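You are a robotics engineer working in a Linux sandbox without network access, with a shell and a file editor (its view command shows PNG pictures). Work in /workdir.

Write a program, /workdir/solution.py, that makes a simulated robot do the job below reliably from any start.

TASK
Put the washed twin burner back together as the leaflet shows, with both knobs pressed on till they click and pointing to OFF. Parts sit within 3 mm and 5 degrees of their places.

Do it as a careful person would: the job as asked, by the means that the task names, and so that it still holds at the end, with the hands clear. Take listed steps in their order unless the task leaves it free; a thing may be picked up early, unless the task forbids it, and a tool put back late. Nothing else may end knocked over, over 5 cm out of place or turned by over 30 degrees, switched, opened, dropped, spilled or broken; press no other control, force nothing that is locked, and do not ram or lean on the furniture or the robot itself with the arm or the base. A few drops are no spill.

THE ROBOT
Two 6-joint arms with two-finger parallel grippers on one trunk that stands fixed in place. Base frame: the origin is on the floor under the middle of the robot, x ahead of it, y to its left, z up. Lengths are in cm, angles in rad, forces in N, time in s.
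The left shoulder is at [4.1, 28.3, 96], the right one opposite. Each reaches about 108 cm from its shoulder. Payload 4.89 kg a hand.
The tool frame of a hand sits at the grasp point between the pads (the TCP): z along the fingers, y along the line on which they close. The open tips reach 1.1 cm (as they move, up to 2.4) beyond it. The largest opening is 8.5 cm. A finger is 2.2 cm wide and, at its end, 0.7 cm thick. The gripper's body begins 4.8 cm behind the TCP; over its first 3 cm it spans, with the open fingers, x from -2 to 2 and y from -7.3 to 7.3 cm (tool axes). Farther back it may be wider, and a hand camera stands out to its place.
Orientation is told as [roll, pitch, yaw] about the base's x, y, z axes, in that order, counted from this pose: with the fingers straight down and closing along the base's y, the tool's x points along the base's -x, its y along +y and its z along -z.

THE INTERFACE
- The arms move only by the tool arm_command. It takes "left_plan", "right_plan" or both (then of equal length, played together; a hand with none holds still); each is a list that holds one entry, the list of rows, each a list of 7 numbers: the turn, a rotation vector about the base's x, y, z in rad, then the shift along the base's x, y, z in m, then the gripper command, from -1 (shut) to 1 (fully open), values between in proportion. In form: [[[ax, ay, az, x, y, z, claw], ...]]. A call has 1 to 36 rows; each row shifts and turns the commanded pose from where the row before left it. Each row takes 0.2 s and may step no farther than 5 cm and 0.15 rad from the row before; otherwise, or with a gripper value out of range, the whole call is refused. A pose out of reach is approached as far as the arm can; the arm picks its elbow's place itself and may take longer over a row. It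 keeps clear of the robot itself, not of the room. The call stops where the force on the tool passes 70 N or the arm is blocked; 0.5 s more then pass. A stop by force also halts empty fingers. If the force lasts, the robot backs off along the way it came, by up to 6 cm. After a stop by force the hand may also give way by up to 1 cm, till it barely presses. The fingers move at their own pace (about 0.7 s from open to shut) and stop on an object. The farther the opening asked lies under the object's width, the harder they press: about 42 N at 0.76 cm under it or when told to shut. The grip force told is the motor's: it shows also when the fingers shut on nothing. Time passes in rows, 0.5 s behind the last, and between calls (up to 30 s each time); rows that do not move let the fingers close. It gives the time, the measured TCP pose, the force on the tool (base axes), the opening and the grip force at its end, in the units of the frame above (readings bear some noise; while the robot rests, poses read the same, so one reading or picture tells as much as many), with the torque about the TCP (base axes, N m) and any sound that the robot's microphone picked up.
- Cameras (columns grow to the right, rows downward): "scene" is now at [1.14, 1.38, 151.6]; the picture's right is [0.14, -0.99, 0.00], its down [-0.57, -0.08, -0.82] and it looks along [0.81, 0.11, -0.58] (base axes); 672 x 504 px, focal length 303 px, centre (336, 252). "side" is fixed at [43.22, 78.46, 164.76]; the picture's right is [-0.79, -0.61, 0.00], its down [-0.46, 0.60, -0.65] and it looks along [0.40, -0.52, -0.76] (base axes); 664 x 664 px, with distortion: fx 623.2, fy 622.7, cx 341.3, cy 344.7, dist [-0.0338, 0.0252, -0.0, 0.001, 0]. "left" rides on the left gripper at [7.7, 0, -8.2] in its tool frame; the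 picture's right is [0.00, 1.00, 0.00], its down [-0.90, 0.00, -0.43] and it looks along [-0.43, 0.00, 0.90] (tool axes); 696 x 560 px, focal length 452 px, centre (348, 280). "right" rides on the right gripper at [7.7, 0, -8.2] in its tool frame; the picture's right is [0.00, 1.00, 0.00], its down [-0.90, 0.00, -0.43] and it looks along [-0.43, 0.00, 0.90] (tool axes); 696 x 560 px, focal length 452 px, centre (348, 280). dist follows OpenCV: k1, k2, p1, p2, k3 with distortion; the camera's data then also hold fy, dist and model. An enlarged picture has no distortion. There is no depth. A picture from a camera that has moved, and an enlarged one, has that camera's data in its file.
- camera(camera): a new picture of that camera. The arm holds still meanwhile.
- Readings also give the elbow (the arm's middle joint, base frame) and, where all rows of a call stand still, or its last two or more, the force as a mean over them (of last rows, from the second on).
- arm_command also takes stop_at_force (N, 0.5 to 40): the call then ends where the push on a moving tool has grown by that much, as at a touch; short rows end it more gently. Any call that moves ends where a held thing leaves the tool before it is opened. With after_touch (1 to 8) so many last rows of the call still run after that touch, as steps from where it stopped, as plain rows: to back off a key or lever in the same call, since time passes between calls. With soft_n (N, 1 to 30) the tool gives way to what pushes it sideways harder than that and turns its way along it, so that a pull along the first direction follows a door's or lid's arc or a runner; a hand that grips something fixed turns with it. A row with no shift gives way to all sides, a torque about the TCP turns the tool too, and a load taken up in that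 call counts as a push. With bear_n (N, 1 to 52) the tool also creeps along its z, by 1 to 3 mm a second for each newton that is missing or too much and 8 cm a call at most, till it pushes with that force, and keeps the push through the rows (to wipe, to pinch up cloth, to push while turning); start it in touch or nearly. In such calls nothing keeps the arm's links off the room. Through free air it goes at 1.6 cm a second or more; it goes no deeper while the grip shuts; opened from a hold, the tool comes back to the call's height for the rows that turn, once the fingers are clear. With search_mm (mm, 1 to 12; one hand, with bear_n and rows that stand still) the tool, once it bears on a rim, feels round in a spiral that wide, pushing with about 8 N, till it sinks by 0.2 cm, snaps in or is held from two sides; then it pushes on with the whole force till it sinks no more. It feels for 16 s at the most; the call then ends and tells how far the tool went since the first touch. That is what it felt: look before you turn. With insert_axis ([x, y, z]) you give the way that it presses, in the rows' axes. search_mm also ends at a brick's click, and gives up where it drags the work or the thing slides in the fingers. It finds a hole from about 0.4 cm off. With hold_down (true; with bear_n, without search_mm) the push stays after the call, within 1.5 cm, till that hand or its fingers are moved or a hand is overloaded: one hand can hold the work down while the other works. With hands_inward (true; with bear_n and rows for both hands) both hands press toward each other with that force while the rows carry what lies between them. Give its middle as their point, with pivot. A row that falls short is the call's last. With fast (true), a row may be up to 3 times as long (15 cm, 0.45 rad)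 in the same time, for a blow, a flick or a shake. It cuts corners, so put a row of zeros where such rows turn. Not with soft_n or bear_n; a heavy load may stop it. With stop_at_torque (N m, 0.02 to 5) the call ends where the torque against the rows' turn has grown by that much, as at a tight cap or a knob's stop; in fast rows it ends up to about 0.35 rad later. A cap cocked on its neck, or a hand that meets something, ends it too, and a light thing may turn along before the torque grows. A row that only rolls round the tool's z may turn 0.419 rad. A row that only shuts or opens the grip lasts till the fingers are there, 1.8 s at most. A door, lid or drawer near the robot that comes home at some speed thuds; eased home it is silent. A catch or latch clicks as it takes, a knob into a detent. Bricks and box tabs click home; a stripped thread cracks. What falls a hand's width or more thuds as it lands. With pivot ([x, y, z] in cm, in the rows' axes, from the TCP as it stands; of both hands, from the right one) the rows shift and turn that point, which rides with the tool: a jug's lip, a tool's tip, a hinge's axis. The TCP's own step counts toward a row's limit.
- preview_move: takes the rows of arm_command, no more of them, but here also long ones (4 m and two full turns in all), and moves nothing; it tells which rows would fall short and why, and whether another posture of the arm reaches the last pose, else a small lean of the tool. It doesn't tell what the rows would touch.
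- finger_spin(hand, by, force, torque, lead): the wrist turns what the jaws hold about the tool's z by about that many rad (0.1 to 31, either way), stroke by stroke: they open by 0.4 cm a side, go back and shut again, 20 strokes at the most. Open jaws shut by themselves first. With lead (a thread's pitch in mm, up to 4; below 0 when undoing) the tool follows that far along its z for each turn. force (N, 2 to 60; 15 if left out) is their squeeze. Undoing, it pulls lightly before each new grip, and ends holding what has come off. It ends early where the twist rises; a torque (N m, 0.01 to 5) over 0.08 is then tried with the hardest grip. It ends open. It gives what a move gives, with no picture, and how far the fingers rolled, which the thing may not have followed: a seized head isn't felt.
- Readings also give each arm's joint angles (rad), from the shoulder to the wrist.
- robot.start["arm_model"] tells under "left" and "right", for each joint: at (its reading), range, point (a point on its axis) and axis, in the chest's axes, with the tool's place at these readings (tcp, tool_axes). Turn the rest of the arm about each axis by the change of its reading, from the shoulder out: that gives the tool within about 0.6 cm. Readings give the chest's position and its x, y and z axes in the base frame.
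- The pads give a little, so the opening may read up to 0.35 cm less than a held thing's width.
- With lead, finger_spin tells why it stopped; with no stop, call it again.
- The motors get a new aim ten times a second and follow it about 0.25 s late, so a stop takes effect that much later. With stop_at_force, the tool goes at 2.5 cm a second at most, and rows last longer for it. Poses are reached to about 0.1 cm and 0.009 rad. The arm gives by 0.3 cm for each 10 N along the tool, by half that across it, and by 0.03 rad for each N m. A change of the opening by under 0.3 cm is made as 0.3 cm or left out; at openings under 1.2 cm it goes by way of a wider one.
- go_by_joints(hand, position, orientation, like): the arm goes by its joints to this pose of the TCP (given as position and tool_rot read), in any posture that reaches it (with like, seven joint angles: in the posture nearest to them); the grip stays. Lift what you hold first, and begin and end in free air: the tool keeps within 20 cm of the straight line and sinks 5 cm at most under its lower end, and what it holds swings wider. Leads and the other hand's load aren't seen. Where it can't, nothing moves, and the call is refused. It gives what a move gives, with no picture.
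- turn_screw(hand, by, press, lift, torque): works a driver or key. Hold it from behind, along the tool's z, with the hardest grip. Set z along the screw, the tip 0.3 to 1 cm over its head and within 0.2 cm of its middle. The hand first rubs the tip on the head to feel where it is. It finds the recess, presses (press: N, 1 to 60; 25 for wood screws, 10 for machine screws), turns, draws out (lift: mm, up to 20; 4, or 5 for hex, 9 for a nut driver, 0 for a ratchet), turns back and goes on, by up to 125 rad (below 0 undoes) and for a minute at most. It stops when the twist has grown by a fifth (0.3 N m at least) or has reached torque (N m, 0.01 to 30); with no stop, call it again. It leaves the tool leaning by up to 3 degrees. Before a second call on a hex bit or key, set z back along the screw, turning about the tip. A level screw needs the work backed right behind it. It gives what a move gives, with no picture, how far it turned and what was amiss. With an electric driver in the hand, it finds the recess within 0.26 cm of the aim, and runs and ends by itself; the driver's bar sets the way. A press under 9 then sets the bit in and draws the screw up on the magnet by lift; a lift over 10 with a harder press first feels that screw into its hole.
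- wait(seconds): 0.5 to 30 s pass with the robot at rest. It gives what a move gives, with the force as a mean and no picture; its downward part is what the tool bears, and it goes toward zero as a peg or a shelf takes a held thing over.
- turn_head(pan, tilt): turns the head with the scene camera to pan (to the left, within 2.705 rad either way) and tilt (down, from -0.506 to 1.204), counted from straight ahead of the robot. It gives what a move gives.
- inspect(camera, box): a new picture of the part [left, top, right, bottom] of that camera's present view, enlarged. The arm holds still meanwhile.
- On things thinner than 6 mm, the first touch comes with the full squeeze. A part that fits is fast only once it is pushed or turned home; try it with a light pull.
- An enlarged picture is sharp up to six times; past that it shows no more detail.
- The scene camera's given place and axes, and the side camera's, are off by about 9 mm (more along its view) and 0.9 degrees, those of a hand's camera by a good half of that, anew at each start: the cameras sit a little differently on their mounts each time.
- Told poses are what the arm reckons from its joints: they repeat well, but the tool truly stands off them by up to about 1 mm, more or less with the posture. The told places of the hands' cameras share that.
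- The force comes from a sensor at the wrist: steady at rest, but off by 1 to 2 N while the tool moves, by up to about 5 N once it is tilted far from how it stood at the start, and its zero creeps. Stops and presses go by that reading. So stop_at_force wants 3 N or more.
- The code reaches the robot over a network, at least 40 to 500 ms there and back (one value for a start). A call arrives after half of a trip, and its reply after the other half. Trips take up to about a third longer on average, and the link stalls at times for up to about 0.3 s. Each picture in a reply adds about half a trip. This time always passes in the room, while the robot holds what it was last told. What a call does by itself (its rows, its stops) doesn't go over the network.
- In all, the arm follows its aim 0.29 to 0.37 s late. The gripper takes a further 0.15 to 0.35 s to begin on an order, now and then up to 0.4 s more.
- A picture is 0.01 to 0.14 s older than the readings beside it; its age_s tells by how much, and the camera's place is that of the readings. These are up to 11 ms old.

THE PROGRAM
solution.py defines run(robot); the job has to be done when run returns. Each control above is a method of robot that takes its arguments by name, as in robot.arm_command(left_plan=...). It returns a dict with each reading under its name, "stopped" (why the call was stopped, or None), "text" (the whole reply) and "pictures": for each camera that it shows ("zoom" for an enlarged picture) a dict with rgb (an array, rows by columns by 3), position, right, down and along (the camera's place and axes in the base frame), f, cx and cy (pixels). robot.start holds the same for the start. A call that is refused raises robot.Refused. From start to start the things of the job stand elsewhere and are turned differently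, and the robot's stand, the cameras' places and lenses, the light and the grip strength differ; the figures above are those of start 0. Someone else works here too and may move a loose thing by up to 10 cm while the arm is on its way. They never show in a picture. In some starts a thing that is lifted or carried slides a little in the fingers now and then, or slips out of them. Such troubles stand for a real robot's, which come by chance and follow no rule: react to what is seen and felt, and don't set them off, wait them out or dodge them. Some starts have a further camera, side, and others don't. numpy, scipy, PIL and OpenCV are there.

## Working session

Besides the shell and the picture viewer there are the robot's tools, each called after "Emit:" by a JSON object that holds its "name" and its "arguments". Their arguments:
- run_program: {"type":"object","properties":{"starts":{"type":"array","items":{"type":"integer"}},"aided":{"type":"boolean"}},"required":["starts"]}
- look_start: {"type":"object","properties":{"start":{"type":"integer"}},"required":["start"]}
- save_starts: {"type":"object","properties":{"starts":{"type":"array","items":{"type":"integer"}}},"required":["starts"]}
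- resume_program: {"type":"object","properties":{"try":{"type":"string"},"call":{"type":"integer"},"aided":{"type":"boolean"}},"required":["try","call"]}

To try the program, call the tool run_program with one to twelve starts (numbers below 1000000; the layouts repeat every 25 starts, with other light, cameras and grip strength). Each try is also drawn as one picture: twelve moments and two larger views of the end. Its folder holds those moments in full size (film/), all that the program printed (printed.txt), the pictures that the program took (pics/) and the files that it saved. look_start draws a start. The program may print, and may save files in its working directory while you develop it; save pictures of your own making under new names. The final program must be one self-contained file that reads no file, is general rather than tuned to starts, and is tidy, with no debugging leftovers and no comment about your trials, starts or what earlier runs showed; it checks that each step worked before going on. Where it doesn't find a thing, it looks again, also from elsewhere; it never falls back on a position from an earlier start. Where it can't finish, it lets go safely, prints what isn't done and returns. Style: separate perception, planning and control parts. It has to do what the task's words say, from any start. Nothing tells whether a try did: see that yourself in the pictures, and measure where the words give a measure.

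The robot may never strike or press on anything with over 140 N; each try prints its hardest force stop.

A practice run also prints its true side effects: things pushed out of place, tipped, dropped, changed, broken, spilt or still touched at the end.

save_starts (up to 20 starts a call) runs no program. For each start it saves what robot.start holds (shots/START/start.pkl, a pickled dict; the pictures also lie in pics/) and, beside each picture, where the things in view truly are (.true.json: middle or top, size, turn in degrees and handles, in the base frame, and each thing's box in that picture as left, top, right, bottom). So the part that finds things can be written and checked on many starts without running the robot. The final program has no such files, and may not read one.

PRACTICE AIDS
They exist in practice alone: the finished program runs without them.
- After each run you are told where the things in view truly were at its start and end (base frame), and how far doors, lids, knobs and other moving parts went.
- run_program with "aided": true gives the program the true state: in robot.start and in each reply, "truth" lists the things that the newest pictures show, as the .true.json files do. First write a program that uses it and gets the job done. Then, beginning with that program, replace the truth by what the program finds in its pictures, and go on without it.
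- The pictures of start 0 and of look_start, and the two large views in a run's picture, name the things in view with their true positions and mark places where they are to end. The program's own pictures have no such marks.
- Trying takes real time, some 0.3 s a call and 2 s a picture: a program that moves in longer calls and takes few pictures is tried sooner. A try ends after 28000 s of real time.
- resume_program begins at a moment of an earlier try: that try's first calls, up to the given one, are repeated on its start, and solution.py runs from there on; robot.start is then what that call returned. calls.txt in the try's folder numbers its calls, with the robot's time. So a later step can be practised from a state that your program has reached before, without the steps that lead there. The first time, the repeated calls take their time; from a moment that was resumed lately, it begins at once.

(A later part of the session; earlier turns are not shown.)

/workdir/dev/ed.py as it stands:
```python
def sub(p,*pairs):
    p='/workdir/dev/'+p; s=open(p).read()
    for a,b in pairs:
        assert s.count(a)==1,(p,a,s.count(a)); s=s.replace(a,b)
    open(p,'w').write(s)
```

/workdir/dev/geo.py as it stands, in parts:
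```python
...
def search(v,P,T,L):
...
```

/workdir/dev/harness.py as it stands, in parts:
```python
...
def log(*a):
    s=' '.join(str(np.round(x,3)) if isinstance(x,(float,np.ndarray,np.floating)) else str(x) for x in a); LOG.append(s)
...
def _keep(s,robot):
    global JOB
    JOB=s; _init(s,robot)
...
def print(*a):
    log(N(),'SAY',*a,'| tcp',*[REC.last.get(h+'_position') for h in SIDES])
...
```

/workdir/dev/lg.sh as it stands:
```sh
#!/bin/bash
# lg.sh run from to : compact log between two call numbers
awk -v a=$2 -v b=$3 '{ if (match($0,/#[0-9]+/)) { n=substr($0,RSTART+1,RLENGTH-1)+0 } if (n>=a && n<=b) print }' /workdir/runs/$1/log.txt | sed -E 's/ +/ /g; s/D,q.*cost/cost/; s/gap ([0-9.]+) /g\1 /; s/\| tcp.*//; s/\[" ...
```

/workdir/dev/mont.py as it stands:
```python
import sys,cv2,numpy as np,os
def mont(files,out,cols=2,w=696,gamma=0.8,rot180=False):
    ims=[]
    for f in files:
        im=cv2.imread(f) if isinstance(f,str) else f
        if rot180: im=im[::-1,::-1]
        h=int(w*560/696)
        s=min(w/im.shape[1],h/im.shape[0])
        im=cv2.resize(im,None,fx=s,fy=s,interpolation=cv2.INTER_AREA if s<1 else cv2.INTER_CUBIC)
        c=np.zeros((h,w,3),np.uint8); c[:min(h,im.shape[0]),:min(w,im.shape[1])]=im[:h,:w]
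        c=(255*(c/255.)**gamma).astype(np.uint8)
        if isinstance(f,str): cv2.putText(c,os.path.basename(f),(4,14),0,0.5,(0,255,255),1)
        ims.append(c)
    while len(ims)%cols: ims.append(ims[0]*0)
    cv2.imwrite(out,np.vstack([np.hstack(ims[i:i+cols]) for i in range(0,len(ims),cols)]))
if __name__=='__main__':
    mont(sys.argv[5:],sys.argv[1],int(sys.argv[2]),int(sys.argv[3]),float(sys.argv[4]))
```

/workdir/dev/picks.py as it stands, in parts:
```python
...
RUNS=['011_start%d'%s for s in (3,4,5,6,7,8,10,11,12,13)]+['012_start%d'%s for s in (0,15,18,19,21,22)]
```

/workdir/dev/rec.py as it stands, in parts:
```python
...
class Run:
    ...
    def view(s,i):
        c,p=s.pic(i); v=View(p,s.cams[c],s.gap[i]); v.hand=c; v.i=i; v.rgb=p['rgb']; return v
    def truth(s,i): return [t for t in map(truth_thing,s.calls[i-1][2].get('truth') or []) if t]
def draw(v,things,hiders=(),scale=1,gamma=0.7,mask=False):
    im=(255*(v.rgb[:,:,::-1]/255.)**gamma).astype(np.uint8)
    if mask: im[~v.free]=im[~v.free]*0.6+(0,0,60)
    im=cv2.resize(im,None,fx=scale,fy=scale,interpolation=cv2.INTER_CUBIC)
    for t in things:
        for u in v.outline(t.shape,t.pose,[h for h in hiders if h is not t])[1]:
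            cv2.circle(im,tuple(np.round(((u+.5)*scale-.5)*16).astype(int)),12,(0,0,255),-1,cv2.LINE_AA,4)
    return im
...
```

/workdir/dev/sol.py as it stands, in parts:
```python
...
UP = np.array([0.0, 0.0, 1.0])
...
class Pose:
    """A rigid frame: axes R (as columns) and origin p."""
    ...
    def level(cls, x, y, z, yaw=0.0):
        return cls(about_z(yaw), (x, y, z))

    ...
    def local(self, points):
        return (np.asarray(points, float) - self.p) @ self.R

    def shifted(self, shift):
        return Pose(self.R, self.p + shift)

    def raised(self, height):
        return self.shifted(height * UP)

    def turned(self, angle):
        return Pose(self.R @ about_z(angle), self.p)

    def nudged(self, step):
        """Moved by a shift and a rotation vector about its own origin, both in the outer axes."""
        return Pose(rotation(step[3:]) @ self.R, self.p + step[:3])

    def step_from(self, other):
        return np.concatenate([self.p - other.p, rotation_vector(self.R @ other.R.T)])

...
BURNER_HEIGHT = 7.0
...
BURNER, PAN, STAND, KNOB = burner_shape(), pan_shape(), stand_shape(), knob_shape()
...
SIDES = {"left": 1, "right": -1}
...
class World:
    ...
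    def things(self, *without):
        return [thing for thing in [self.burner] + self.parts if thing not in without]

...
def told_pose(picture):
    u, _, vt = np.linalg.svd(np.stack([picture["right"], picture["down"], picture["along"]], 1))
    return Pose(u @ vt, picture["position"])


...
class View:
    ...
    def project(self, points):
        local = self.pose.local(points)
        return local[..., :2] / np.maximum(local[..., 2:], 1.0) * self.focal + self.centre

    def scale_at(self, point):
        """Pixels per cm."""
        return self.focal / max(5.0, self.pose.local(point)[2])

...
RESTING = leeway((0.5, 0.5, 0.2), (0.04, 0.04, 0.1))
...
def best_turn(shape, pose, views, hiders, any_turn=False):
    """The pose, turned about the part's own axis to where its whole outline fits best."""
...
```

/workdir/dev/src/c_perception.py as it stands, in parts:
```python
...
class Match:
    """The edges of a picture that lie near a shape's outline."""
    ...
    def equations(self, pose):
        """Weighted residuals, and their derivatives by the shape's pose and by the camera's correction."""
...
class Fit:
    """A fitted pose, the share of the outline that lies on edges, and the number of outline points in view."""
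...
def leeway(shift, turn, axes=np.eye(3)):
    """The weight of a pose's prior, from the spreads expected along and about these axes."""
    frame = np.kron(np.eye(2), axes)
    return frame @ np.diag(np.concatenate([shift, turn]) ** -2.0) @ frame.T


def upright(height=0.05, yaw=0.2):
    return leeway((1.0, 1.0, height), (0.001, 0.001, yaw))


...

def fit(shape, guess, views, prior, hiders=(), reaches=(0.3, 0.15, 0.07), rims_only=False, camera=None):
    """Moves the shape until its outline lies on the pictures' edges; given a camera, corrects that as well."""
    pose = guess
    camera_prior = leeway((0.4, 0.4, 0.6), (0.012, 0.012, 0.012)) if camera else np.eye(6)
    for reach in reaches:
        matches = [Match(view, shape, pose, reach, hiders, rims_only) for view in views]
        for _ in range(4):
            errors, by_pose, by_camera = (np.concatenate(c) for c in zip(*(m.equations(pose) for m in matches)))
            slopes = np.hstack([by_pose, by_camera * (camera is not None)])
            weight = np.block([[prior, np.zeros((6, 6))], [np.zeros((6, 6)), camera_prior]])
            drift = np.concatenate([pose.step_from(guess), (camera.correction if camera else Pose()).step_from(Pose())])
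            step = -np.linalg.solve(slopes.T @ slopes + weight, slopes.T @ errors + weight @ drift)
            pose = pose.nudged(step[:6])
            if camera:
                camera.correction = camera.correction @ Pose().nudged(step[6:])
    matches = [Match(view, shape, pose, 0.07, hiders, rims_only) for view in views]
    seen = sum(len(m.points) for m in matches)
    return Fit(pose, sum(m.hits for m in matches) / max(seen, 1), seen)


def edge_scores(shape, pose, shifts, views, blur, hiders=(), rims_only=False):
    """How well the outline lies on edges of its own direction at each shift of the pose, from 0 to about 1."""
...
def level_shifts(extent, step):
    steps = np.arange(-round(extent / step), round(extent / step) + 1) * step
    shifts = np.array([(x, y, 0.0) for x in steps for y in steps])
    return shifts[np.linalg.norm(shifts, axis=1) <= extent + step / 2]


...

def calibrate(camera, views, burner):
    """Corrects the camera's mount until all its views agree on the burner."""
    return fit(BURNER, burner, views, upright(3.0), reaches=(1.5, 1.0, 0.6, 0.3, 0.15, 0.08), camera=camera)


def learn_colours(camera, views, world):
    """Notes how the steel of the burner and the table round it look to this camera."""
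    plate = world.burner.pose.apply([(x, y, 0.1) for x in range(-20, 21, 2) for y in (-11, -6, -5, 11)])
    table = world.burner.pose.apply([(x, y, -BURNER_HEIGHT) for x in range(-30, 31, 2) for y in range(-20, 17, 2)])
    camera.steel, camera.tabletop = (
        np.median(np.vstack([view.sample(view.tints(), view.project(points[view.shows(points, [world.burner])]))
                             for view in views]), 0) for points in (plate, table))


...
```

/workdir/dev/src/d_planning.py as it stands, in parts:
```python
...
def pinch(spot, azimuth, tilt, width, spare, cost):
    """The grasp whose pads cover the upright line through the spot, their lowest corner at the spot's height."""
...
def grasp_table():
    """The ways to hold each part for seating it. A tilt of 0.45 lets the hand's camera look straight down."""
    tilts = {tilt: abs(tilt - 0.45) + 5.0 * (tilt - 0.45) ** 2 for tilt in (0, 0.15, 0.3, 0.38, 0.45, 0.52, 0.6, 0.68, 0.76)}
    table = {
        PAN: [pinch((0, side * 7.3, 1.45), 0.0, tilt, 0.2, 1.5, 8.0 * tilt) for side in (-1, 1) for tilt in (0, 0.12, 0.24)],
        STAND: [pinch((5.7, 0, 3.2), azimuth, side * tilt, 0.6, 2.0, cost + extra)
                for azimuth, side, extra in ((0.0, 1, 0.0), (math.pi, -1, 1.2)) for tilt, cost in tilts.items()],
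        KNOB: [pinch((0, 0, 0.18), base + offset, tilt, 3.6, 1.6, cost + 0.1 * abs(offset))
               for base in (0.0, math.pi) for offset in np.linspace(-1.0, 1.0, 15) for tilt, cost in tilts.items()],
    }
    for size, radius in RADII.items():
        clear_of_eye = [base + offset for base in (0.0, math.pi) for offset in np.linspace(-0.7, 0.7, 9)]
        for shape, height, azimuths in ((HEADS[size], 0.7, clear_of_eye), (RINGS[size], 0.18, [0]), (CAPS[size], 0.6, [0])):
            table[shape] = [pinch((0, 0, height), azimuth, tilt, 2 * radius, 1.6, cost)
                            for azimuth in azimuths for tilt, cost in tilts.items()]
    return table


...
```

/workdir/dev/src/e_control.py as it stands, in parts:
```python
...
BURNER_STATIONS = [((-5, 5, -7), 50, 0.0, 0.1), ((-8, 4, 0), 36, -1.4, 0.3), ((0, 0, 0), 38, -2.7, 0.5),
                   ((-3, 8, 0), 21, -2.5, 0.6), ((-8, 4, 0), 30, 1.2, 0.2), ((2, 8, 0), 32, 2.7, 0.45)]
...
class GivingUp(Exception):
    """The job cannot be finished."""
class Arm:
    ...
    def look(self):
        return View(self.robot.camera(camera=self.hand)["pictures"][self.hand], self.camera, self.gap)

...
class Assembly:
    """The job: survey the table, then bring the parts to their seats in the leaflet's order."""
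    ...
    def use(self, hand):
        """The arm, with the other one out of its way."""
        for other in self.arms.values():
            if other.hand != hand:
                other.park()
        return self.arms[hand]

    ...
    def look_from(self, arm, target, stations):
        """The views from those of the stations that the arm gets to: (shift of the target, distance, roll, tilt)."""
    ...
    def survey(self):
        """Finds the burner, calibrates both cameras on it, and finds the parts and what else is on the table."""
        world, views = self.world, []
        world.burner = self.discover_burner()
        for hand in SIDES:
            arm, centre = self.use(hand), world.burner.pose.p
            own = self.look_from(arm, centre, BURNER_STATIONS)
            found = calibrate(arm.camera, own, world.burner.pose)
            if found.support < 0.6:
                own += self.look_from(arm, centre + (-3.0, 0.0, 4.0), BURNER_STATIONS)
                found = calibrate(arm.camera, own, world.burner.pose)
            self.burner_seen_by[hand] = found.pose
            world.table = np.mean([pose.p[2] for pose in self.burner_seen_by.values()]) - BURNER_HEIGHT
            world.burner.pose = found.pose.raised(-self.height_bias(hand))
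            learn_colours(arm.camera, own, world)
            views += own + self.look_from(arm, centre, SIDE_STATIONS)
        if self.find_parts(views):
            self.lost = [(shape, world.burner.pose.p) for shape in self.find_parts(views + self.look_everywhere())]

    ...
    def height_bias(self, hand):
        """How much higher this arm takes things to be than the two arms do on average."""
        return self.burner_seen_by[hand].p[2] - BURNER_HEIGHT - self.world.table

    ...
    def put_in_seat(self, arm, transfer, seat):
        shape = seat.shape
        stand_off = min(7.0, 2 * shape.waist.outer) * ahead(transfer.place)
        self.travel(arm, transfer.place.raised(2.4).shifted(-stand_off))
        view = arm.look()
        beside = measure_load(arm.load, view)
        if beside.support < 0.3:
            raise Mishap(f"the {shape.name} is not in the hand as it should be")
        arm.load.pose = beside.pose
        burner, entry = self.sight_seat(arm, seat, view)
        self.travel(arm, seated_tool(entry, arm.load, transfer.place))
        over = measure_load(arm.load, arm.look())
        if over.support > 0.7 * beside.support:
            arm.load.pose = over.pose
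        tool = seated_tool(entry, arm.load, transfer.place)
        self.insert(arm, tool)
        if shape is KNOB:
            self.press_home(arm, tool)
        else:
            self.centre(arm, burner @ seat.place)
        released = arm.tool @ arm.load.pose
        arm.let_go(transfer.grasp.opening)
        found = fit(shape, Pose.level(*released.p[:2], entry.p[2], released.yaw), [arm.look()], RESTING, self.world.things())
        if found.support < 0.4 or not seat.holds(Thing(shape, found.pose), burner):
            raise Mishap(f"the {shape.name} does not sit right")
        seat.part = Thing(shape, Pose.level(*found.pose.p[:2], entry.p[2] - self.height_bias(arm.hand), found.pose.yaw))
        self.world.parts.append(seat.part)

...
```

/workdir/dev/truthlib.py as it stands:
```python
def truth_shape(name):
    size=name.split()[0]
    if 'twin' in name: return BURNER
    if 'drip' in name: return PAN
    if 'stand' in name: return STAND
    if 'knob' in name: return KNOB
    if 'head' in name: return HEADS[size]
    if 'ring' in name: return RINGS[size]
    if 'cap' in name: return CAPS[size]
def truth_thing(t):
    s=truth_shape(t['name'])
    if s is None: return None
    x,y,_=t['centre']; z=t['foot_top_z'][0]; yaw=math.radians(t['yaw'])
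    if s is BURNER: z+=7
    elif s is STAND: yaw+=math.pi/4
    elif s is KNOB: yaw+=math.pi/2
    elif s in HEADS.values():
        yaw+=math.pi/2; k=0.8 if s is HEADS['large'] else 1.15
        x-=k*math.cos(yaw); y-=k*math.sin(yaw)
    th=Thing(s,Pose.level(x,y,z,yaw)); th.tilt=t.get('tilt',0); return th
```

View /workdir/view/m.png

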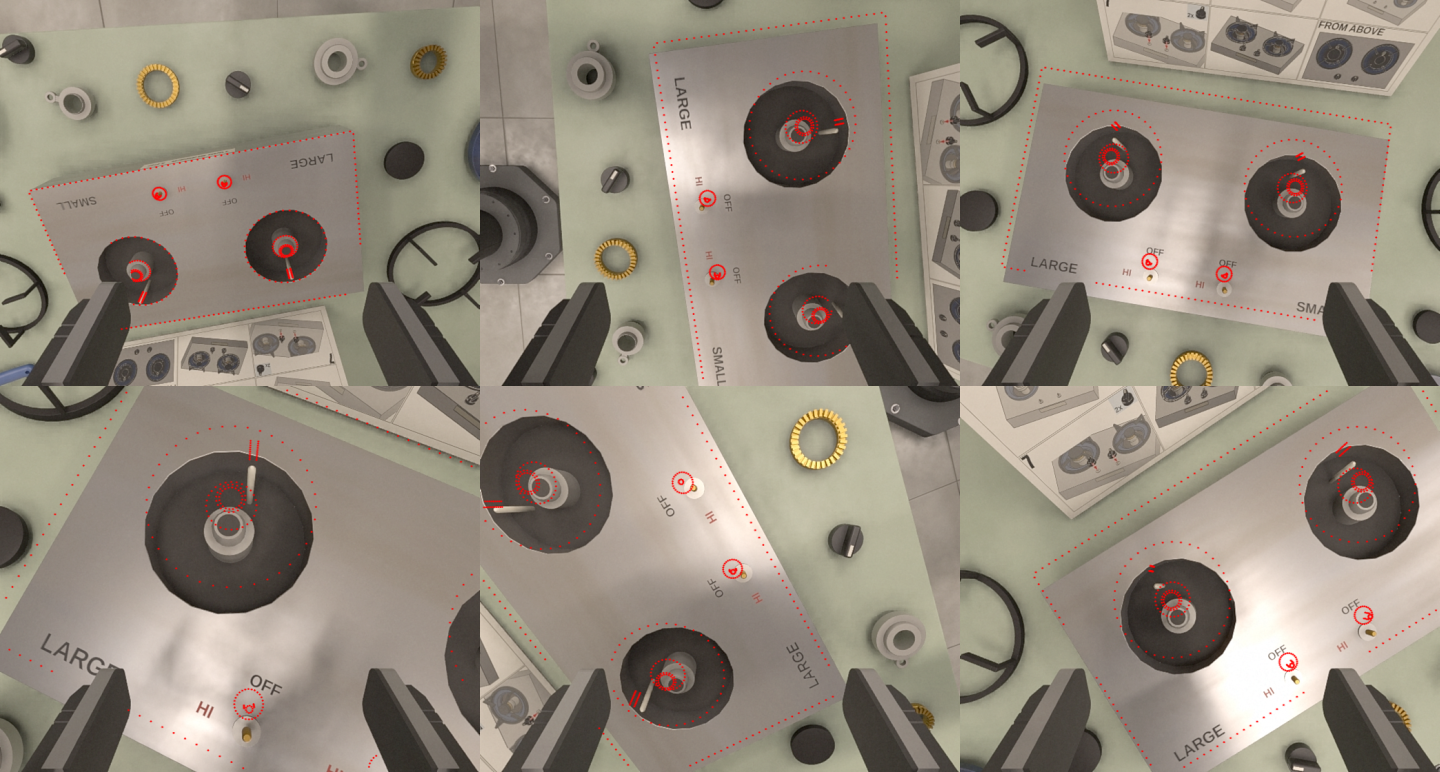

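```bash
cd /workdir/dev; python3 - <<'E'
from ed import sub
s=open('src/c_perception.py').read()
a=s.index('def fit(shape, guess'); b=s.index('    matches = [Match(view, shape, pose, 0.07')
c=s.index('def calibrate('); d=s.index('def learn_colours')
sub('src/c_perception.py',(s[a:b],'''def adjust(matches, pose, guess, prior, camera):
    """The pose that brings the outline onto the matched edges; given a camera, corrects that as well."""
    camera_prior = leeway((0.4, 0.4, 0.6), (0.012, 0.012, 0.012)) if camera else np.eye(6)
    weight = np.block([[prior, np.zeros((6, 6))], [np.zeros((6, 6)), camera_prior]])
    for _ in range(4):
        errors, by_pose, by_camera = (np.concatenate(c) for c in zip(*(m.equations(pose) for m in matches)))
        slopes = np.hstack([by_pose, by_camera * (camera is not None)])
        drift = np.concatenate([pose.step_from(guess), (camera.correction if camera else Pose()).step_from(Pose())])
        step = -np.linalg.solve(slopes.T @ slopes + weight, slopes.T @ errors + weight @ drift)
        pose = pose.nudged(step[:6])
        if camera:
            camera.correction = camera.correction @ Pose().nudged(step[6:])
    return pose


def fit(shape, guess, views, prior, hiders=(), reaches=(0.3, 0.15, 0.07), rims_only=False, camera=None):
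    """Moves the shape until its outline lies on the pictures' edges, which it looks for within ever less reach."""
    pose = guess
    for reach in reaches:
        pose = adjust([Match(view, shape, pose, reach, hiders, rims_only) for view in views], pose, guess, prior, camera)
'''),(s[c:d],'''def sight_burner(view, guess):
    """The burner as this view alone shows it, within a few cm of the guess."""
    shifts = np.vstack([level_shifts(6.0, 0.4) + z * UP for z in (-3.0, -1.5, 0.0, 1.5, 3.0)])
    pose = guess.shifted(shifts[edge_scores(BURNER, guess, shifts, [view], 0.35).argmax()])
    return fit(BURNER, pose, [view], leeway((3.0, 3.0, 3.0), (0.02, 0.02, 0.05)), reaches=(0.8, 0.5, 0.3, 0.15))


def calibrate(camera, views, burner):
    """Corrects the camera's mount until all its views agree on the burner."""
    camera.correction, pose = Pose(), burner
    sightings = [sight_burner(view, burner) for view in views]
    matches = [Match(view, BURNER, found.pose, 0.1) for view, found in zip(views, sightings) if found.support > 0.6]
    if len(matches) < 3:
        return Fit(burner, 0.0, 0)
    for softness in (50.0, 10.0, 2.0):
        for match in matches:
            match.softness = softness
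        pose = adjust(matches, pose, burner, upright(3.0), camera)
    return fit(BURNER, pose, views, upright(3.0), reaches=(0.3, 0.15, 0.08), camera=camera)


'''))
s=open('src/e_control.py').read()
a=s.index('            arm, centre = self.use(hand), world.burner.pose.p'); b=s.index('            learn_colours(')
sub('src/e_control.py',(s[a:b],'''            arm, centre, own = self.use(hand), world.burner.pose.p, []
            for shift in ((0.0, 0.0, 0.0), (-3.0, 0.0, 4.0), (0.0, 3.0, 7.0)):
                own += self.look_from(arm, centre + shift, BURNER_STATIONS)
                found = calibrate(arm.camera, own, world.burner.pose)
                if found.support > 0.7:
                    break
            else:
                raise GivingUp(f"the views of the {hand} camera do not agree on the burner")
            self.burner_seen_by[hand] = found.pose
            world.table = np.mean([pose.p[2] for pose in self.burner_seen_by.values()]) - BURNER_HEIGHT
            world.burner.pose = found.pose.raised(-self.height_bias(hand))
'''))
E
python3 build.py; cat > t30.py <<'E'
from picks import *
from multiprocessing import Pool
def one(n):
    r=Run(n); idx=sorted(r.file); out=[]; rng=np.random.default_rng(1)
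    b=[t for t in r.truth(idx[0]) if t.shape is BURNER][0].pose
    for h in SIDES:
        own=[i for i in idx[1:] if h in r.calls[i-1][2]['pictures']][:6]; V=[r.view(i) for i in own]; cam=V[0].camera; told=[v.told for v in V]; res=[]
        for k in range(3):
            e=Pose().nudged(rng.normal(size=6)*(0.5,0.5,0.8,0.011,0.011,0.011)*(k>0))
            for v,t in zip(V,told): v.told=t@e
            g=b.shifted(rng.normal(size=3)*(1,1,1)).turned(rng.normal()*0.015); t0=time.time()
            f=calibrate(cam,V,g); res.append((f.support,f.pose.p-b.p))
        out.append('%s %.2f/%.2f'%(h[0],min(x[0] for x in res),max(np.linalg.norm(x[1]-res[0][1]) for x in res)))
    return n[9:]+': '+' '.join(out)+' t%.1f'%(time.time()-t0)
if __name__=='__main__':
    print(' | '.join(Pool(2).map(one,RUNS+['013_start%d'%s for s in (16,2,9,17,23,1,20,14)])))
E
time python3 t30.py
```

```text
3: l 0.99/0.01 r 0.95/0.01 t0.8 | 4: l 0.97/0.01 r 0.99/0.00 t0.8 | 5: l 0.94/0.01 r 0.98/0.00 t0.7 | 6: l 0.97/0.01 r 0.97/0.01 t0.8 | 7: l 0.98/0.01 r 0.98/0.01 t0.8 | 8: l 0.99/0.01 r 0.98/0.00 t0.8 | 10: l 0.98/0.01 r 0.98/0.00 t0.7 | 11: l 0.99/0.01 r 0.96/0.00 t0.7 | 12: l 0.97/0.01 r 0.98/0.00 t0.8 | 13: l 0.98/0.01 r 0.98/0.00 t0.8 | 0: l 0.96/0.01 r 0.98/0.00 t0.8 | 15: l 0.95/0.01 r 0.97/0.00 t0.7 | 18: l 0.98/0.01 r 0.96/0.00 t0.8 | 19: l 0.95/0.01 r 0.96/0.00 t0.8 | 21: l 0.98/0.01 r 0.98/0.00 t0.8 | 22: l 0.99/0.01 r 0.96/0.01 t0.8 | 16: l 0.97/0.01 r 0.95/0.01 t0.7 | 2: l 0.98/0.01 r 0.96/0.01 t0.7 | 9: l 0.96/0.01 r 0.99/0.00 t0.8 | 17: l 0.97/0.01 r 0.97/0.00 t0.8 | 23: l 0.97/0.01 r 0.93/0.00 t0.8 | 1: l 0.98/0.01 r 0.93/0.01 t0.7 | 20: l 0.96/0.01 r 0.97/0.01 t0.9 | 14: l 0.97/0.01 r 0.99/0.00 t0.7
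real	1m5.700s
user	2m0.704s
sys	0m8.469s
```

```bash
cd /workdir/dev; cat > t31.py <<'E'
from t8 import *
ims=[]
for a in sys.argv[1:]:
    name,part,upto=a.split(':'); r=Run(name); best=[]
    for i in [i for i in sorted(r.file) if i<=int(upto)][-14:]:
        c,pic=list(r.calls[i-1][2]['pictures'].items())[0]; cam=told_pose(pic)
        for t in r.calls[i-1][2].get('truth') or []:
            if part.replace('_',' ') in t['name']:
                l=cam.local(np.array(t['centre']))
                if l[2]>0 and abs(l[0]/l[2])<0.45 and -0.45<l[1]/l[2]<0.25: best.append((l[2],i,t))
    for d,i,t in sorted(best,key=lambda b:b[0])[:2]:
        v=r.view(i); u=v.project(np.array(t['centre'])).astype(int); R=int(v.scale_at(np.array(t['centre']))*8); print(name,i,t['centre'],t['tilt'])
        im=cv2.copyMakeBorder(draw(v,[],gamma=0.6),300,300,300,300,0); ims.append(cv2.resize(im[u[1]-R+300:u[1]+R+300,u[0]-R+300:u[0]+R+300],(360,360)))
mont(ims,'/workdir/view/m.png',4,360,1.0)
E
python3 t31.py 013_start2:large_burner_head:999 013_start9:small_flame:999 013_start23:small_burner_cap:999 013_start14:small_burner_head:999; grep -h "slipped" ../runs/0{09,10,11,12}_start*/log.txt | sed -E 's/.*again: the (.*) slipped.*tcp/\1/; s/\[5[12]\.[0-9]+, -?(49|50)\.[0-9]+, 1[01][0-9.]+\]//; s/burner //; s/flame //; s/\.[0-9]+//g' | tr '\n' ';'
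```

```text
013_start2 178 [73.4, 22.1, 76.7] 97
013_start2 174 [73.4, 22.1, 76.7] 97
013_start9 334 [88.0, 1.2, 80.2] 90
013_start9 347 [88.1, 1.2, 80.2] 90
013_start23 458 [90.7, -3.0, 79.7] 49
013_start23 456 [90.7, -3.0, 79.7] 49
013_start14 409 [91.6, 3.3, 81.3] 90
013_start14 398 [91.6, 3.3, 81.3] 90
drip pan  [78, -35, 79];knob  [69, 15, 77];drip pan [72, 47, 80] ;drip pan  [74, -26, 85];drip pan  [81, -21, 85];large cap [103, 34, 78] ;small ring [68, 13, 78] ;knob [74, 7, 86] ;large cap [93, 41, 78] ;large ring [74, 12, 79] ;large cap [92, 42, 86] ;large ring [67, 6, 80] ;pan stand [84, 54, 82] ;large ring [68, 11, 84] ;drip pan [90, 14, 89] ;small cap  [98, -8, 86];
```

View /workdir/view/m.png

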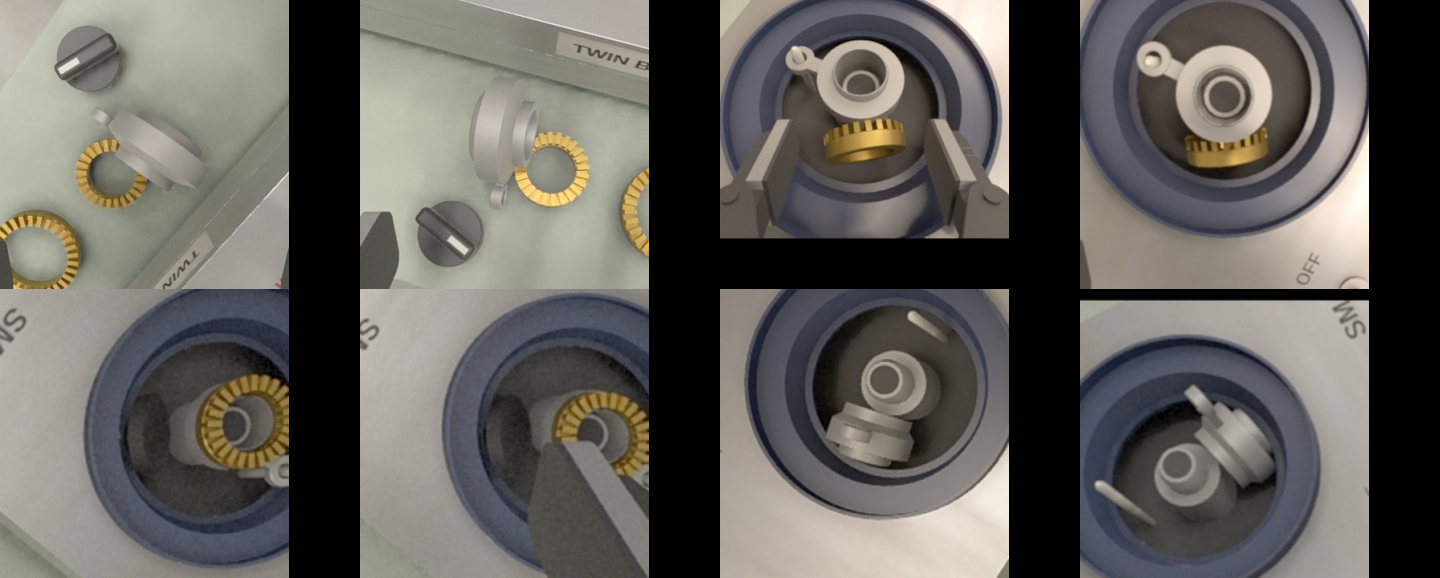

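```bash
cd /workdir/dev; cat > t32.py <<'E'
import glob,re,sys
for f in sorted(glob.glob('/workdir/runs/%s_start*/log.txt'%sys.argv[1])):
    out=[]; last=None
    for l in open(f):
        if 'SAY' in l and 'assembled' not in l:
            m=re.search(r'(again|Stopped): (?:the )?(.*?)\. ',l); 
            if m: out.append('\n ' + re.search(r'#\d+',l)[0]+' '+m[2].replace('burner ','').replace('flame ','').replace(' out of the fingers','')[:34]); last=1
        m=re.search(r'search .* merit (\S+) \d+ mid \[(.*?)\] lean (\d+) cpu \d+ (\[.*\])$',l)
        if m and last:
            p=[float(x) for x in m[2].split()]; T=eval(m[4]); t=min(T,key=lambda t:sum((a-b)**2 for a,b in zip(t[0],p))) if T else None
            out.append(' (%s %s/%s z%.0f%s)'%(m[1],m[3],t[2] if t else '?',p[2],'' if t and sum((a-b)**2 for a,b in zip(t[0],p))<4 else ' X'))
        if 'PICK' in l and 'RELAY' in l: out.append(' R'+re.search(r'cost (\d+)',l)[1])
    s=''.join(out).split('\n'); print(f.split('/')[3],';'.join(x[:110] for x in s if not re.fullmatch(r' #\d+ .* slipped \(0\.[789]\d* [0-3]/[0-3] z\d+\)',x))[:int(sys.argv[2])],'| plain',sum(bool(re.fullmatch(r' #\d+ .* slipped \(0\.[789]\d* [0-3]/[0-3] z\d+\)',x)) for x in s))
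E
python3 t32.py 013 750 | grep -v start16
```

```text
013_start1 ; #46 drip pan slipped (0.93 4/5 z83); #201 small ring slipped (0.86 180/180 z75) R23; #218 small ring slipped (0.89 180/180 z75) R23 (0.92 0/0 z75); #312 small cap does not sit right (0.8 0/0 z84); #328 pan stand slipped (0.81 33/33 z79); #343 pan stand slipped (0.8 34/34 z79); #425 knob does not sit right (0.9 0/0 z82); #440 knob slipped (0.9 35/34 z83) R20 (0.9 0/0 z75) | plain 5
013_start14 ; #41 fingers met something over the dri (0.97 0/0 z75); #56 drip pan slipped (0.79 24/23 z79); #71 drip pan slipped (0.87 23/23 z79) R5 (1.0 0/0 z75); #141 large head slipped (0.5 180/180 z75) (0.81 180/180 z75) R24; #162 large head slipped (0.76 180/180 z75) R22 (0.93 0/0 z76); #212 small head slipped (0.97 18/19 z83); #229 small head slipped (0.19 15/90 z83 X) (0.67 67/90 z76 X) (0.34 124/90 z76 X) (0.25 91/90 z81); #276 large head is not as it was (0.89 58/90 z76 X) (0.95 0/0 z82) R20; #310 small head is not where it was (0.27 63/90 z76 X) (0.84 62/90 z76 X) (0.56 59/90 z76 X) (0.38 65/90 z77 ; #419 small head cannot be found | plain 0
013_start17 ; #59 drip pan slipped (0.82 29/29 z78); #110 large head slipped (0.85 180/180 z75) R23; #127 large head slipped (0.39 56/180 z84 X) (0.29 77/180 z84 X) (0.46 133/180 z84 X) (0.3 92/180 z84 X); #154 large head cannot be found | plain 1
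013_start2  R5; #94 large head slipped (0.4 180/97 z83 X) (0.63 98/97 z77); #108 knob is not as it was (0.99 0/0 z75) (0.68 60/97 z77 X) (0.32 74/97 z77 X) (0.52 97/97 z77) (0.36 87/97 ; #178 large head cannot be taken | plain 1
013_start20  R7; #61 drip pan slipped (0.87 10/9 z76); #140 small head slipped (0.78 180/180 z75) R23; #149 left arm did not get through (None (0.73 180/180 z75) R23; #164 small head slipped (0.7 180/180 z75) R23 (0.9 0/0 z76); #236 large ring slipped (0.95 180/180 z75) R22; #251 large ring slipped (0.92 180/180 z75) R22; #266 large ring slipped (0.92 180/180 z75) R22 (0.95 0/0 z75) | plain 6
013_start23 ; #77 drip pan slipped (0.96 6/6 z83); #108 large head slipped (0.93 0/0 z75) R6; #125 large head slipped (0.97 4/5 z76) R7 (0.96 0/0 z75); #191 small head slipped (0.92 0/0 z75) R5 (0.93 0/0 z75); #262 small ring has moved (0.99 0/0 z75); #280 small ring slipped (0.74 22/22 z75); #292 fingers met something over the sma (0.67 22/22 z75) (0.57 0/22 z76); #310 fingers met something over the sma (0.58 180/22 z76) (0.57 162/22 z75) R38 (0.93 0/0 z75); #340 knob is not as it was (0.95 0/0 z75); #353 small ring slipped (0.94 18/19 z75); #406 small cap slipped (0.44 48/49 z81) (0.34 0/49 z85 X) (0.39 48/49 z81) (0.67 7/49 z84 X) (0.37 87/49 z82 ; #483 small cap cannot be found | plain 2
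013_start9 ; #62 drip pan slipped (0.97 29/29 z78); #113 small head slipped (0.95 68/68 z76) R20; #194 small ring slipped (0.59 90/90 z82) (0.51 105/90 z82 X) R23; #212 small ring is not where it was (0.72 93/90 z82) R21; #228 small ring is not between the fing (0.5 90/90 z82) (0.48 89/90 z82) R24; #248 small ring is not between the fing (0.57 89/90 z82) (0.45 91/90 z82) R21; #264 small ring is not where it was (0.41 86/90 z82) (0.46 88/90 z82 X) R22; #283 small ring has moved (0.42 94/90 z82) (0.41 93/90 z82) R38; #299 small ring is not where it was (0.55 89/90 z82) (0.44 76/90 z82) R22; #315 small ring is not where it was (0.4 109/90 z82 X) (0.49 91/90 z82) R25; #335 small ring is not between the fing (0.59 89/90 z82) (0.46 76/90 z82); #349 small ri | plain 3
```

```bash
cd /workdir/dev; ./lg.sh 013_start1 415 519 | grep -E "knob|load d|down left|ROUND|holds" | awk '/PICK knob/{p=1} p' | grep -E "load d|down left .*(True|False|STOP)|ROUND|holds .* yaw -?[0-9]" | cut -c1-125 | head -16; python3 - <<'E'
from rec import *
r=Run('012_start22'); calls=[(n,kw) for n,kw,_ in r.calls[263:268]]
for n,kw in calls: print(n,{k:(len(v[0]),np.round(np.sum(v[0],0),4).tolist()) if 'plan' in k else v for k,v in kw.items()})
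open('/workdir/solution.py','w').write('CALLS=%r\n'%calls+'''
def run(robot):
    def show(tag,rep):
        t=[t for t in robot.camera(camera='left')['truth'] if 'knob' in t['name'] and t['centre'][1]<15][0]
        print(tag,t['centre'],t['yaw'],t['tilt'],rep['left_force'],rep['left_ft_torque'],rep['left_position'],rep['left_tool_rot'],'snap' in rep['text'])
        return t
    show('before',robot.start)
    for n,kw in CALLS[:3]: rep=robot.arm_command(**kw); t=show('step',rep)
    piv=[a-b for a,b in zip(t['centre'],rep['left_position'])]
    for a in (0.1,-0.05):
        rep=robot.arm_command(left_plan=[[[0,0,a/2,0,0,0,-1]]*2+[[0,0,0,0,0,0,-1]]*2],pivot=piv); show('turn %s'%a,rep)
    for n,kw in CALLS[3:]: show('step',robot.arm_command(**kw))
''')
E
```

```text
 #448 holds True [0.09 -0.041 0.041] lean 0.3 yaw 0.7 err [0.02 -0.04 0.11] yaw 1.2 tilt 0
 #448 holds True [-0.132 -0.057 -0.027] lean 0.5 yaw -0.3 err [0.05 -0.01 0.03] yaw 0.2 tilt 0
 #448 holds False [0.993 0.03 0.684] lean 34.9 yaw 7.4 err [-0.74 0.09 1.34] yaw 3.9 tilt 34
 #472 load d [0.082 0.008 0.082 -0.003 0.006 -0.008] sup 1.0 150 g3.57 err [-0.01 0.04 0.03] yaw -0.4 tilt 0
 #474 load d [0.006 0.008 -0.01 -0.003 -0.001 -0.001] sup 0.99 151 g3.57 err [0.01 0.01 0.03] yaw -0.4 tilt 0
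 #481 down left 0.92 F [0.3, 4.7, 17.8] ({'force': 18.0}, True)
 #485 holds True [-0.016 -0.016 -0.036] lean 0.9 yaw 1.2 err [-0.01 0.05 0.02] yaw 0.7 tilt 0
 #493 load d [0.12 0.072 0.079 0.006 0.019 -0.006] sup 0.94 185 g3.54 err [-0.01 0.03 -0.01] yaw 0.7 tilt 1
 #495 load d [-0.004 -0.002 0.005 0.003 0.001 -0.002] sup 0.88 185 g3.54 err [0.01 -0.07 -0.04] yaw 0.3 tilt 1
 #502 down left 1.2 F [0.3, 0.9, -0.2] STOP
 #506 holds True [-0.044 -0.03 -0.052] lean 1.9 yaw -0.7 err [0. -0.04 0.01] yaw 2.8 tilt 0
 #512 holds True [-0.019 -0.064 -0.057] lean 0.2 yaw -2.2 err [-0.01 -0.13 0.] yaw 1.3 tilt 0
 #512 holds True [-0.026 -0.036 -0.089] lean 0.4 yaw 0.8 err [-0.06 -0. -0.03] yaw 0.4 tilt 0
 #512 holds True [-0.159 -0.055 -0.058] lean 0.2 yaw -0.4 err [0.03 0.01 -0.] yaw 0.1 tilt 0
 #518 holds True [-0.015 0.04 -0.035] lean 0.6 yaw -2.9 err [-0.01 -0.02 0.03] yaw 0.7 tilt 0
 #518 holds True [-0.015 0.006 -0.012] lean 0.7 yaw 0.5 err [-0.05 0.04 0.05] yaw 0.1 tilt 0
arm_command {'left_plan': (8, [0.0, 0.0, 0.0, 0.0, 0.0, -0.0159, -8.0]), 'stop_at_force': 5.0}
arm_command {'left_plan': (8, [0.0, 0.0, 0.0, 0.0, 0.0, -0.015, -8.0]), 'stop_at_force': 32.0}
arm_command {'left_plan': (2, [0.0, 0.0, 0.0, 0.0, 0.0, 0.0153, -2.0])}
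arm_command {'left_plan': (4, [0.0, 0.0, 0.0, 0.0, 0.0, 0.0, 0.8769])}
arm_command {'left_plan': (5, [-0.0006, -0.0099, -0.0002, 0.0003, 0.0007, 0.0569, 1.0961])}
```

Emit:
{"name": "resume_program", "arguments": {"try": "012_start22", "call": 263, "aided": true}}

```text
start 22: the program ran to its end; ended at 653 s after 15 calls; force stops 0; side effects: none; picture: runs/014_start22/film.png
truly, at the start (base frame, cm): twin burner middle [92.3, 15.7, 78.7], turned -91.0 degrees; drip pan middle [76.5, 53.0, 75.0], turned 130.0 degrees; large burner head middle [70.4, 36.2, 75.4], turned 171.0 degrees; large flame ring middle [72.6, 10.5, 74.6], turned -90.0 degrees; large burner cap middle [92.1, 42.5, 74.7], turned -94.0 degrees; round pan stand middle [100.0, 57.8, 76.4], turned -1.0 degrees; drip pan middle [75.0, -18.3, 75.0], turned -98.0 degrees; small burner head middle [74.0, -4.0, 75.4], turned -63.0 degrees; small flame ring middle [74.4, 18.5, 74.6], turned 16.0 degrees; small burner cap middle [103.2, -13.2, 74.7], turned 86.0 degrees; round pan stand middle [94.6, -28.7, 76.4], turned -91.0 degrees; burner knob middle [69.7, 27.3, 75.4], turned -80.0 degrees; burner knob middle [74.7, 3.4, 75.4], turned -62.0 degrees
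truly, at the end (base frame, cm): twin burner middle [92.3, 15.7, 78.7], turned -91.0 degrees; drip pan middle [95.1, 26.9, 80.8], turned 134.0 degrees; large burner head middle [95.9, 26.8, 82.0], turned -91.0 degrees; large flame ring middle [95.0, 26.8, 83.4], turned -106.0 degrees; large burner cap middle [95.0, 26.7, 84.2], turned -76.0 degrees; round pan stand middle [95.0, 26.8, 83.4], turned 90.0 degrees; drip pan middle [94.8, 4.5, 80.8], turned -33.0 degrees; small burner head middle [95.9, 4.3, 82.0], turned -91.0 degrees; small flame ring middle [94.7, 4.3, 83.4], turned -60.0 degrees; small burner cap middle [94.8, 4.4, 84.2], turned -5.0 degrees; round pan stand middle [95.0, 4.4, 83.4], turned 1.0 degrees; burner knob middle [83.4, 20.3, 82.7], turned -91.0 degrees; burner knob middle [83.3, 11.3, 82.7], turned -96.0 degrees; leaflet middle [126.0, 16.1, 87.3], turned -91.0 degrees
before [83.3, 11.2, 84.3] -91.0 0 [-1.3, 0.0, -0.3] [-0.04, -0.16, -0.03] [82.81, 11.16, 85.62] [-0.009, 0.442, -3.004] False
step [83.4, 11.2, 82.8] -91.0 0 [-1.5, 0.6, 2.0] [-0.08, -0.2, -0.04] [82.81, 11.16, 84.14] [-0.008, 0.445, -3.004] False
step [83.3, 11.3, 82.7] -96.0 0 [-6.7, 5.2, 21.0] [-0.05, -0.12, 0.02] [82.8, 11.21, 83.7] [-0.007, 0.452, -2.999] True
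step [83.3, 11.3, 82.7] -97.0 0 [-2.2, 2.8, -5.6] [-0.1, -0.3, 0.08] [82.82, 11.21, 83.7] [-0.009, 0.443, -2.998] False
turn 0.1 [83.3, 11.3, 82.7] -96.0 0 [0.5, 3.7, -4.9] [0.03, -0.09, -0.56] [82.81, 11.16, 83.72] [-0.014, 0.436, -2.923] False
turn -0.05 [83.3, 11.3, 82.7] -97.0 0 [-2.1, 0.0, -8.6] [-0.03, -0.01, 0.02] [82.82, 11.17, 83.73] [-0.014, 0.433, -2.948] False
step [83.3, 11.3, 82.7] -96.0 0 [-0.7, -0.2, -0.2] [-0.01, -0.08, -0.03] [82.82, 11.17, 83.73] [-0.016, 0.433, -2.95] False
step [83.3, 11.3, 82.7] -96.0 0 [-1.1, 0.1, -0.8] [-0.05, -0.16, -0.06] [82.81, 11.18, 89.73] [-0.005, 0.443, -2.953] False
```

```bash
cd /workdir/dev; python3 - <<'E'
from ed import sub
sub('src/d_planning.py',
('''        KNOB: [pinch((0, 0, 0.18), base + offset, tilt, 3.6, 1.6, cost + 0.1 * abs(offset))
               for base in (0.0, math.pi) for offset in np.linspace(-1.0, 1.0, 15) for tilt, cost in tilts.items()],
    }
''','''        KNOB: [pinch((0, 0, 1.45), azimuth, tilt, 1.0, 1.6, abs(tilt - 0.2))
               for azimuth in (0.0, math.pi) for tilt in (-0.3, -0.15, 0, 0.1, 0.2, 0.3, 0.45, 0.6)],
    }
    # A knob held by its round base can roll between the pads as it is pressed on, so its bar is preferred.
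    table[KNOB] += [pinch((0, 0, 0.18), base + offset, tilt, 3.6, 1.6, 3.0 + cost)
                    for base in (0.0, math.pi) for offset in np.linspace(-1.0, 1.0, 9) for tilt, cost in tilts.items()]
'''))
sub('src/e_control.py',
('''        found = fit(shape, Pose.level(*released.p[:2], entry.p[2], released.yaw), [arm.look()], RESTING, self.world.things())
''','''        views, others = [arm.look()], self.world.things()
        guess = best_turn(shape, Pose.level(*released.p[:2], entry.p[2], released.yaw), views, others)
        found = fit(shape, guess, views, RESTING, others, reaches=(0.2, 0.1, 0.07))
'''))
E
cat > only.py <<'E'
# ---- practice: the knob step alone
def _only(s,robot):
    _keep(s,robot); s.steps=s.steps[-1:]; s.inspect=lambda:None
Assembly.__init__=_only
E
python3 build.py truthlib harness only; cat plan_test.py | head -40
```

```text
import sys,json,glob,time; sys.path.insert(0,'/workdir/dev')
t0=time.time()
from sol import *
print('import',time.time()-t0)
exec(open('/workdir/dev/truthlib.py').read())
def layout(n):
    seen=[]
    for k in (n,n+25):
      for f in glob.glob(f'/workdir/shots/{k}/pics/*.true.json') if k==n else []:
        for t in json.load(open(f))['things']:
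            if not any(t['name']==u['name'] and t['centre']==u['centre'] for u in seen): seen.append(t)
    w=World(); w.table=74.; th=[x for x in map(truth_thing,seen) if x]
    w.burner=[t for t in th if t.shape is BURNER][0]; w.parts=[t for t in th if t.shape is not BURNER]
    xy=TABLE_GRID.xy; w.tabletop=(xy[...,0]>58)&(xy[...,0]<125)&(xy[...,1]>-48)&(xy[...,1]<78)
    b=w.burner.pose.p; w.clutter=30.*((np.abs(xy[...,1]-b[1])<20)&(xy[...,0]>max(b[0]+22.5,112)))
    return w
if __name__=='__main__':
  for n in map(int,sys.argv[1:]):
    w=layout(n); out=[]; t0=time.time()
    for step in leaflet_steps():
        for seat in step:
            goal=w.burner.pose@seat.place
            c=[p for p in w.parts if p.shape is seat.shape and not any(s.part is p for s in step)]
            if not c: out.append('--'); continue
            p=min(c,key=lambda p:np.linalg.norm(p.pose.p-goal.p)) if seat is step[1] or len(c)==1 else (max if goal.p[1]>w.burner.pose.p[1] else min)(c,key=lambda p:p.pose.p[1])
            r=plan_transfer(w,p,goal)
            if r is None: out.append('NONE')
            else:
                tr=r;cost=r.cost; tilt=math.acos(-tr.pick.R[2,2])
                out.append(f"{tr.hand[0].upper()}{tilt:.2f}{'' if r.direct else '*'}/{cost:.1f}"[:].replace('0.','.'))
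            p.pose=goal; seat.part=p
    print(n,len(w.parts),' '.join(out),f'{time.time()-t0:.0f}s',flush=True)
```

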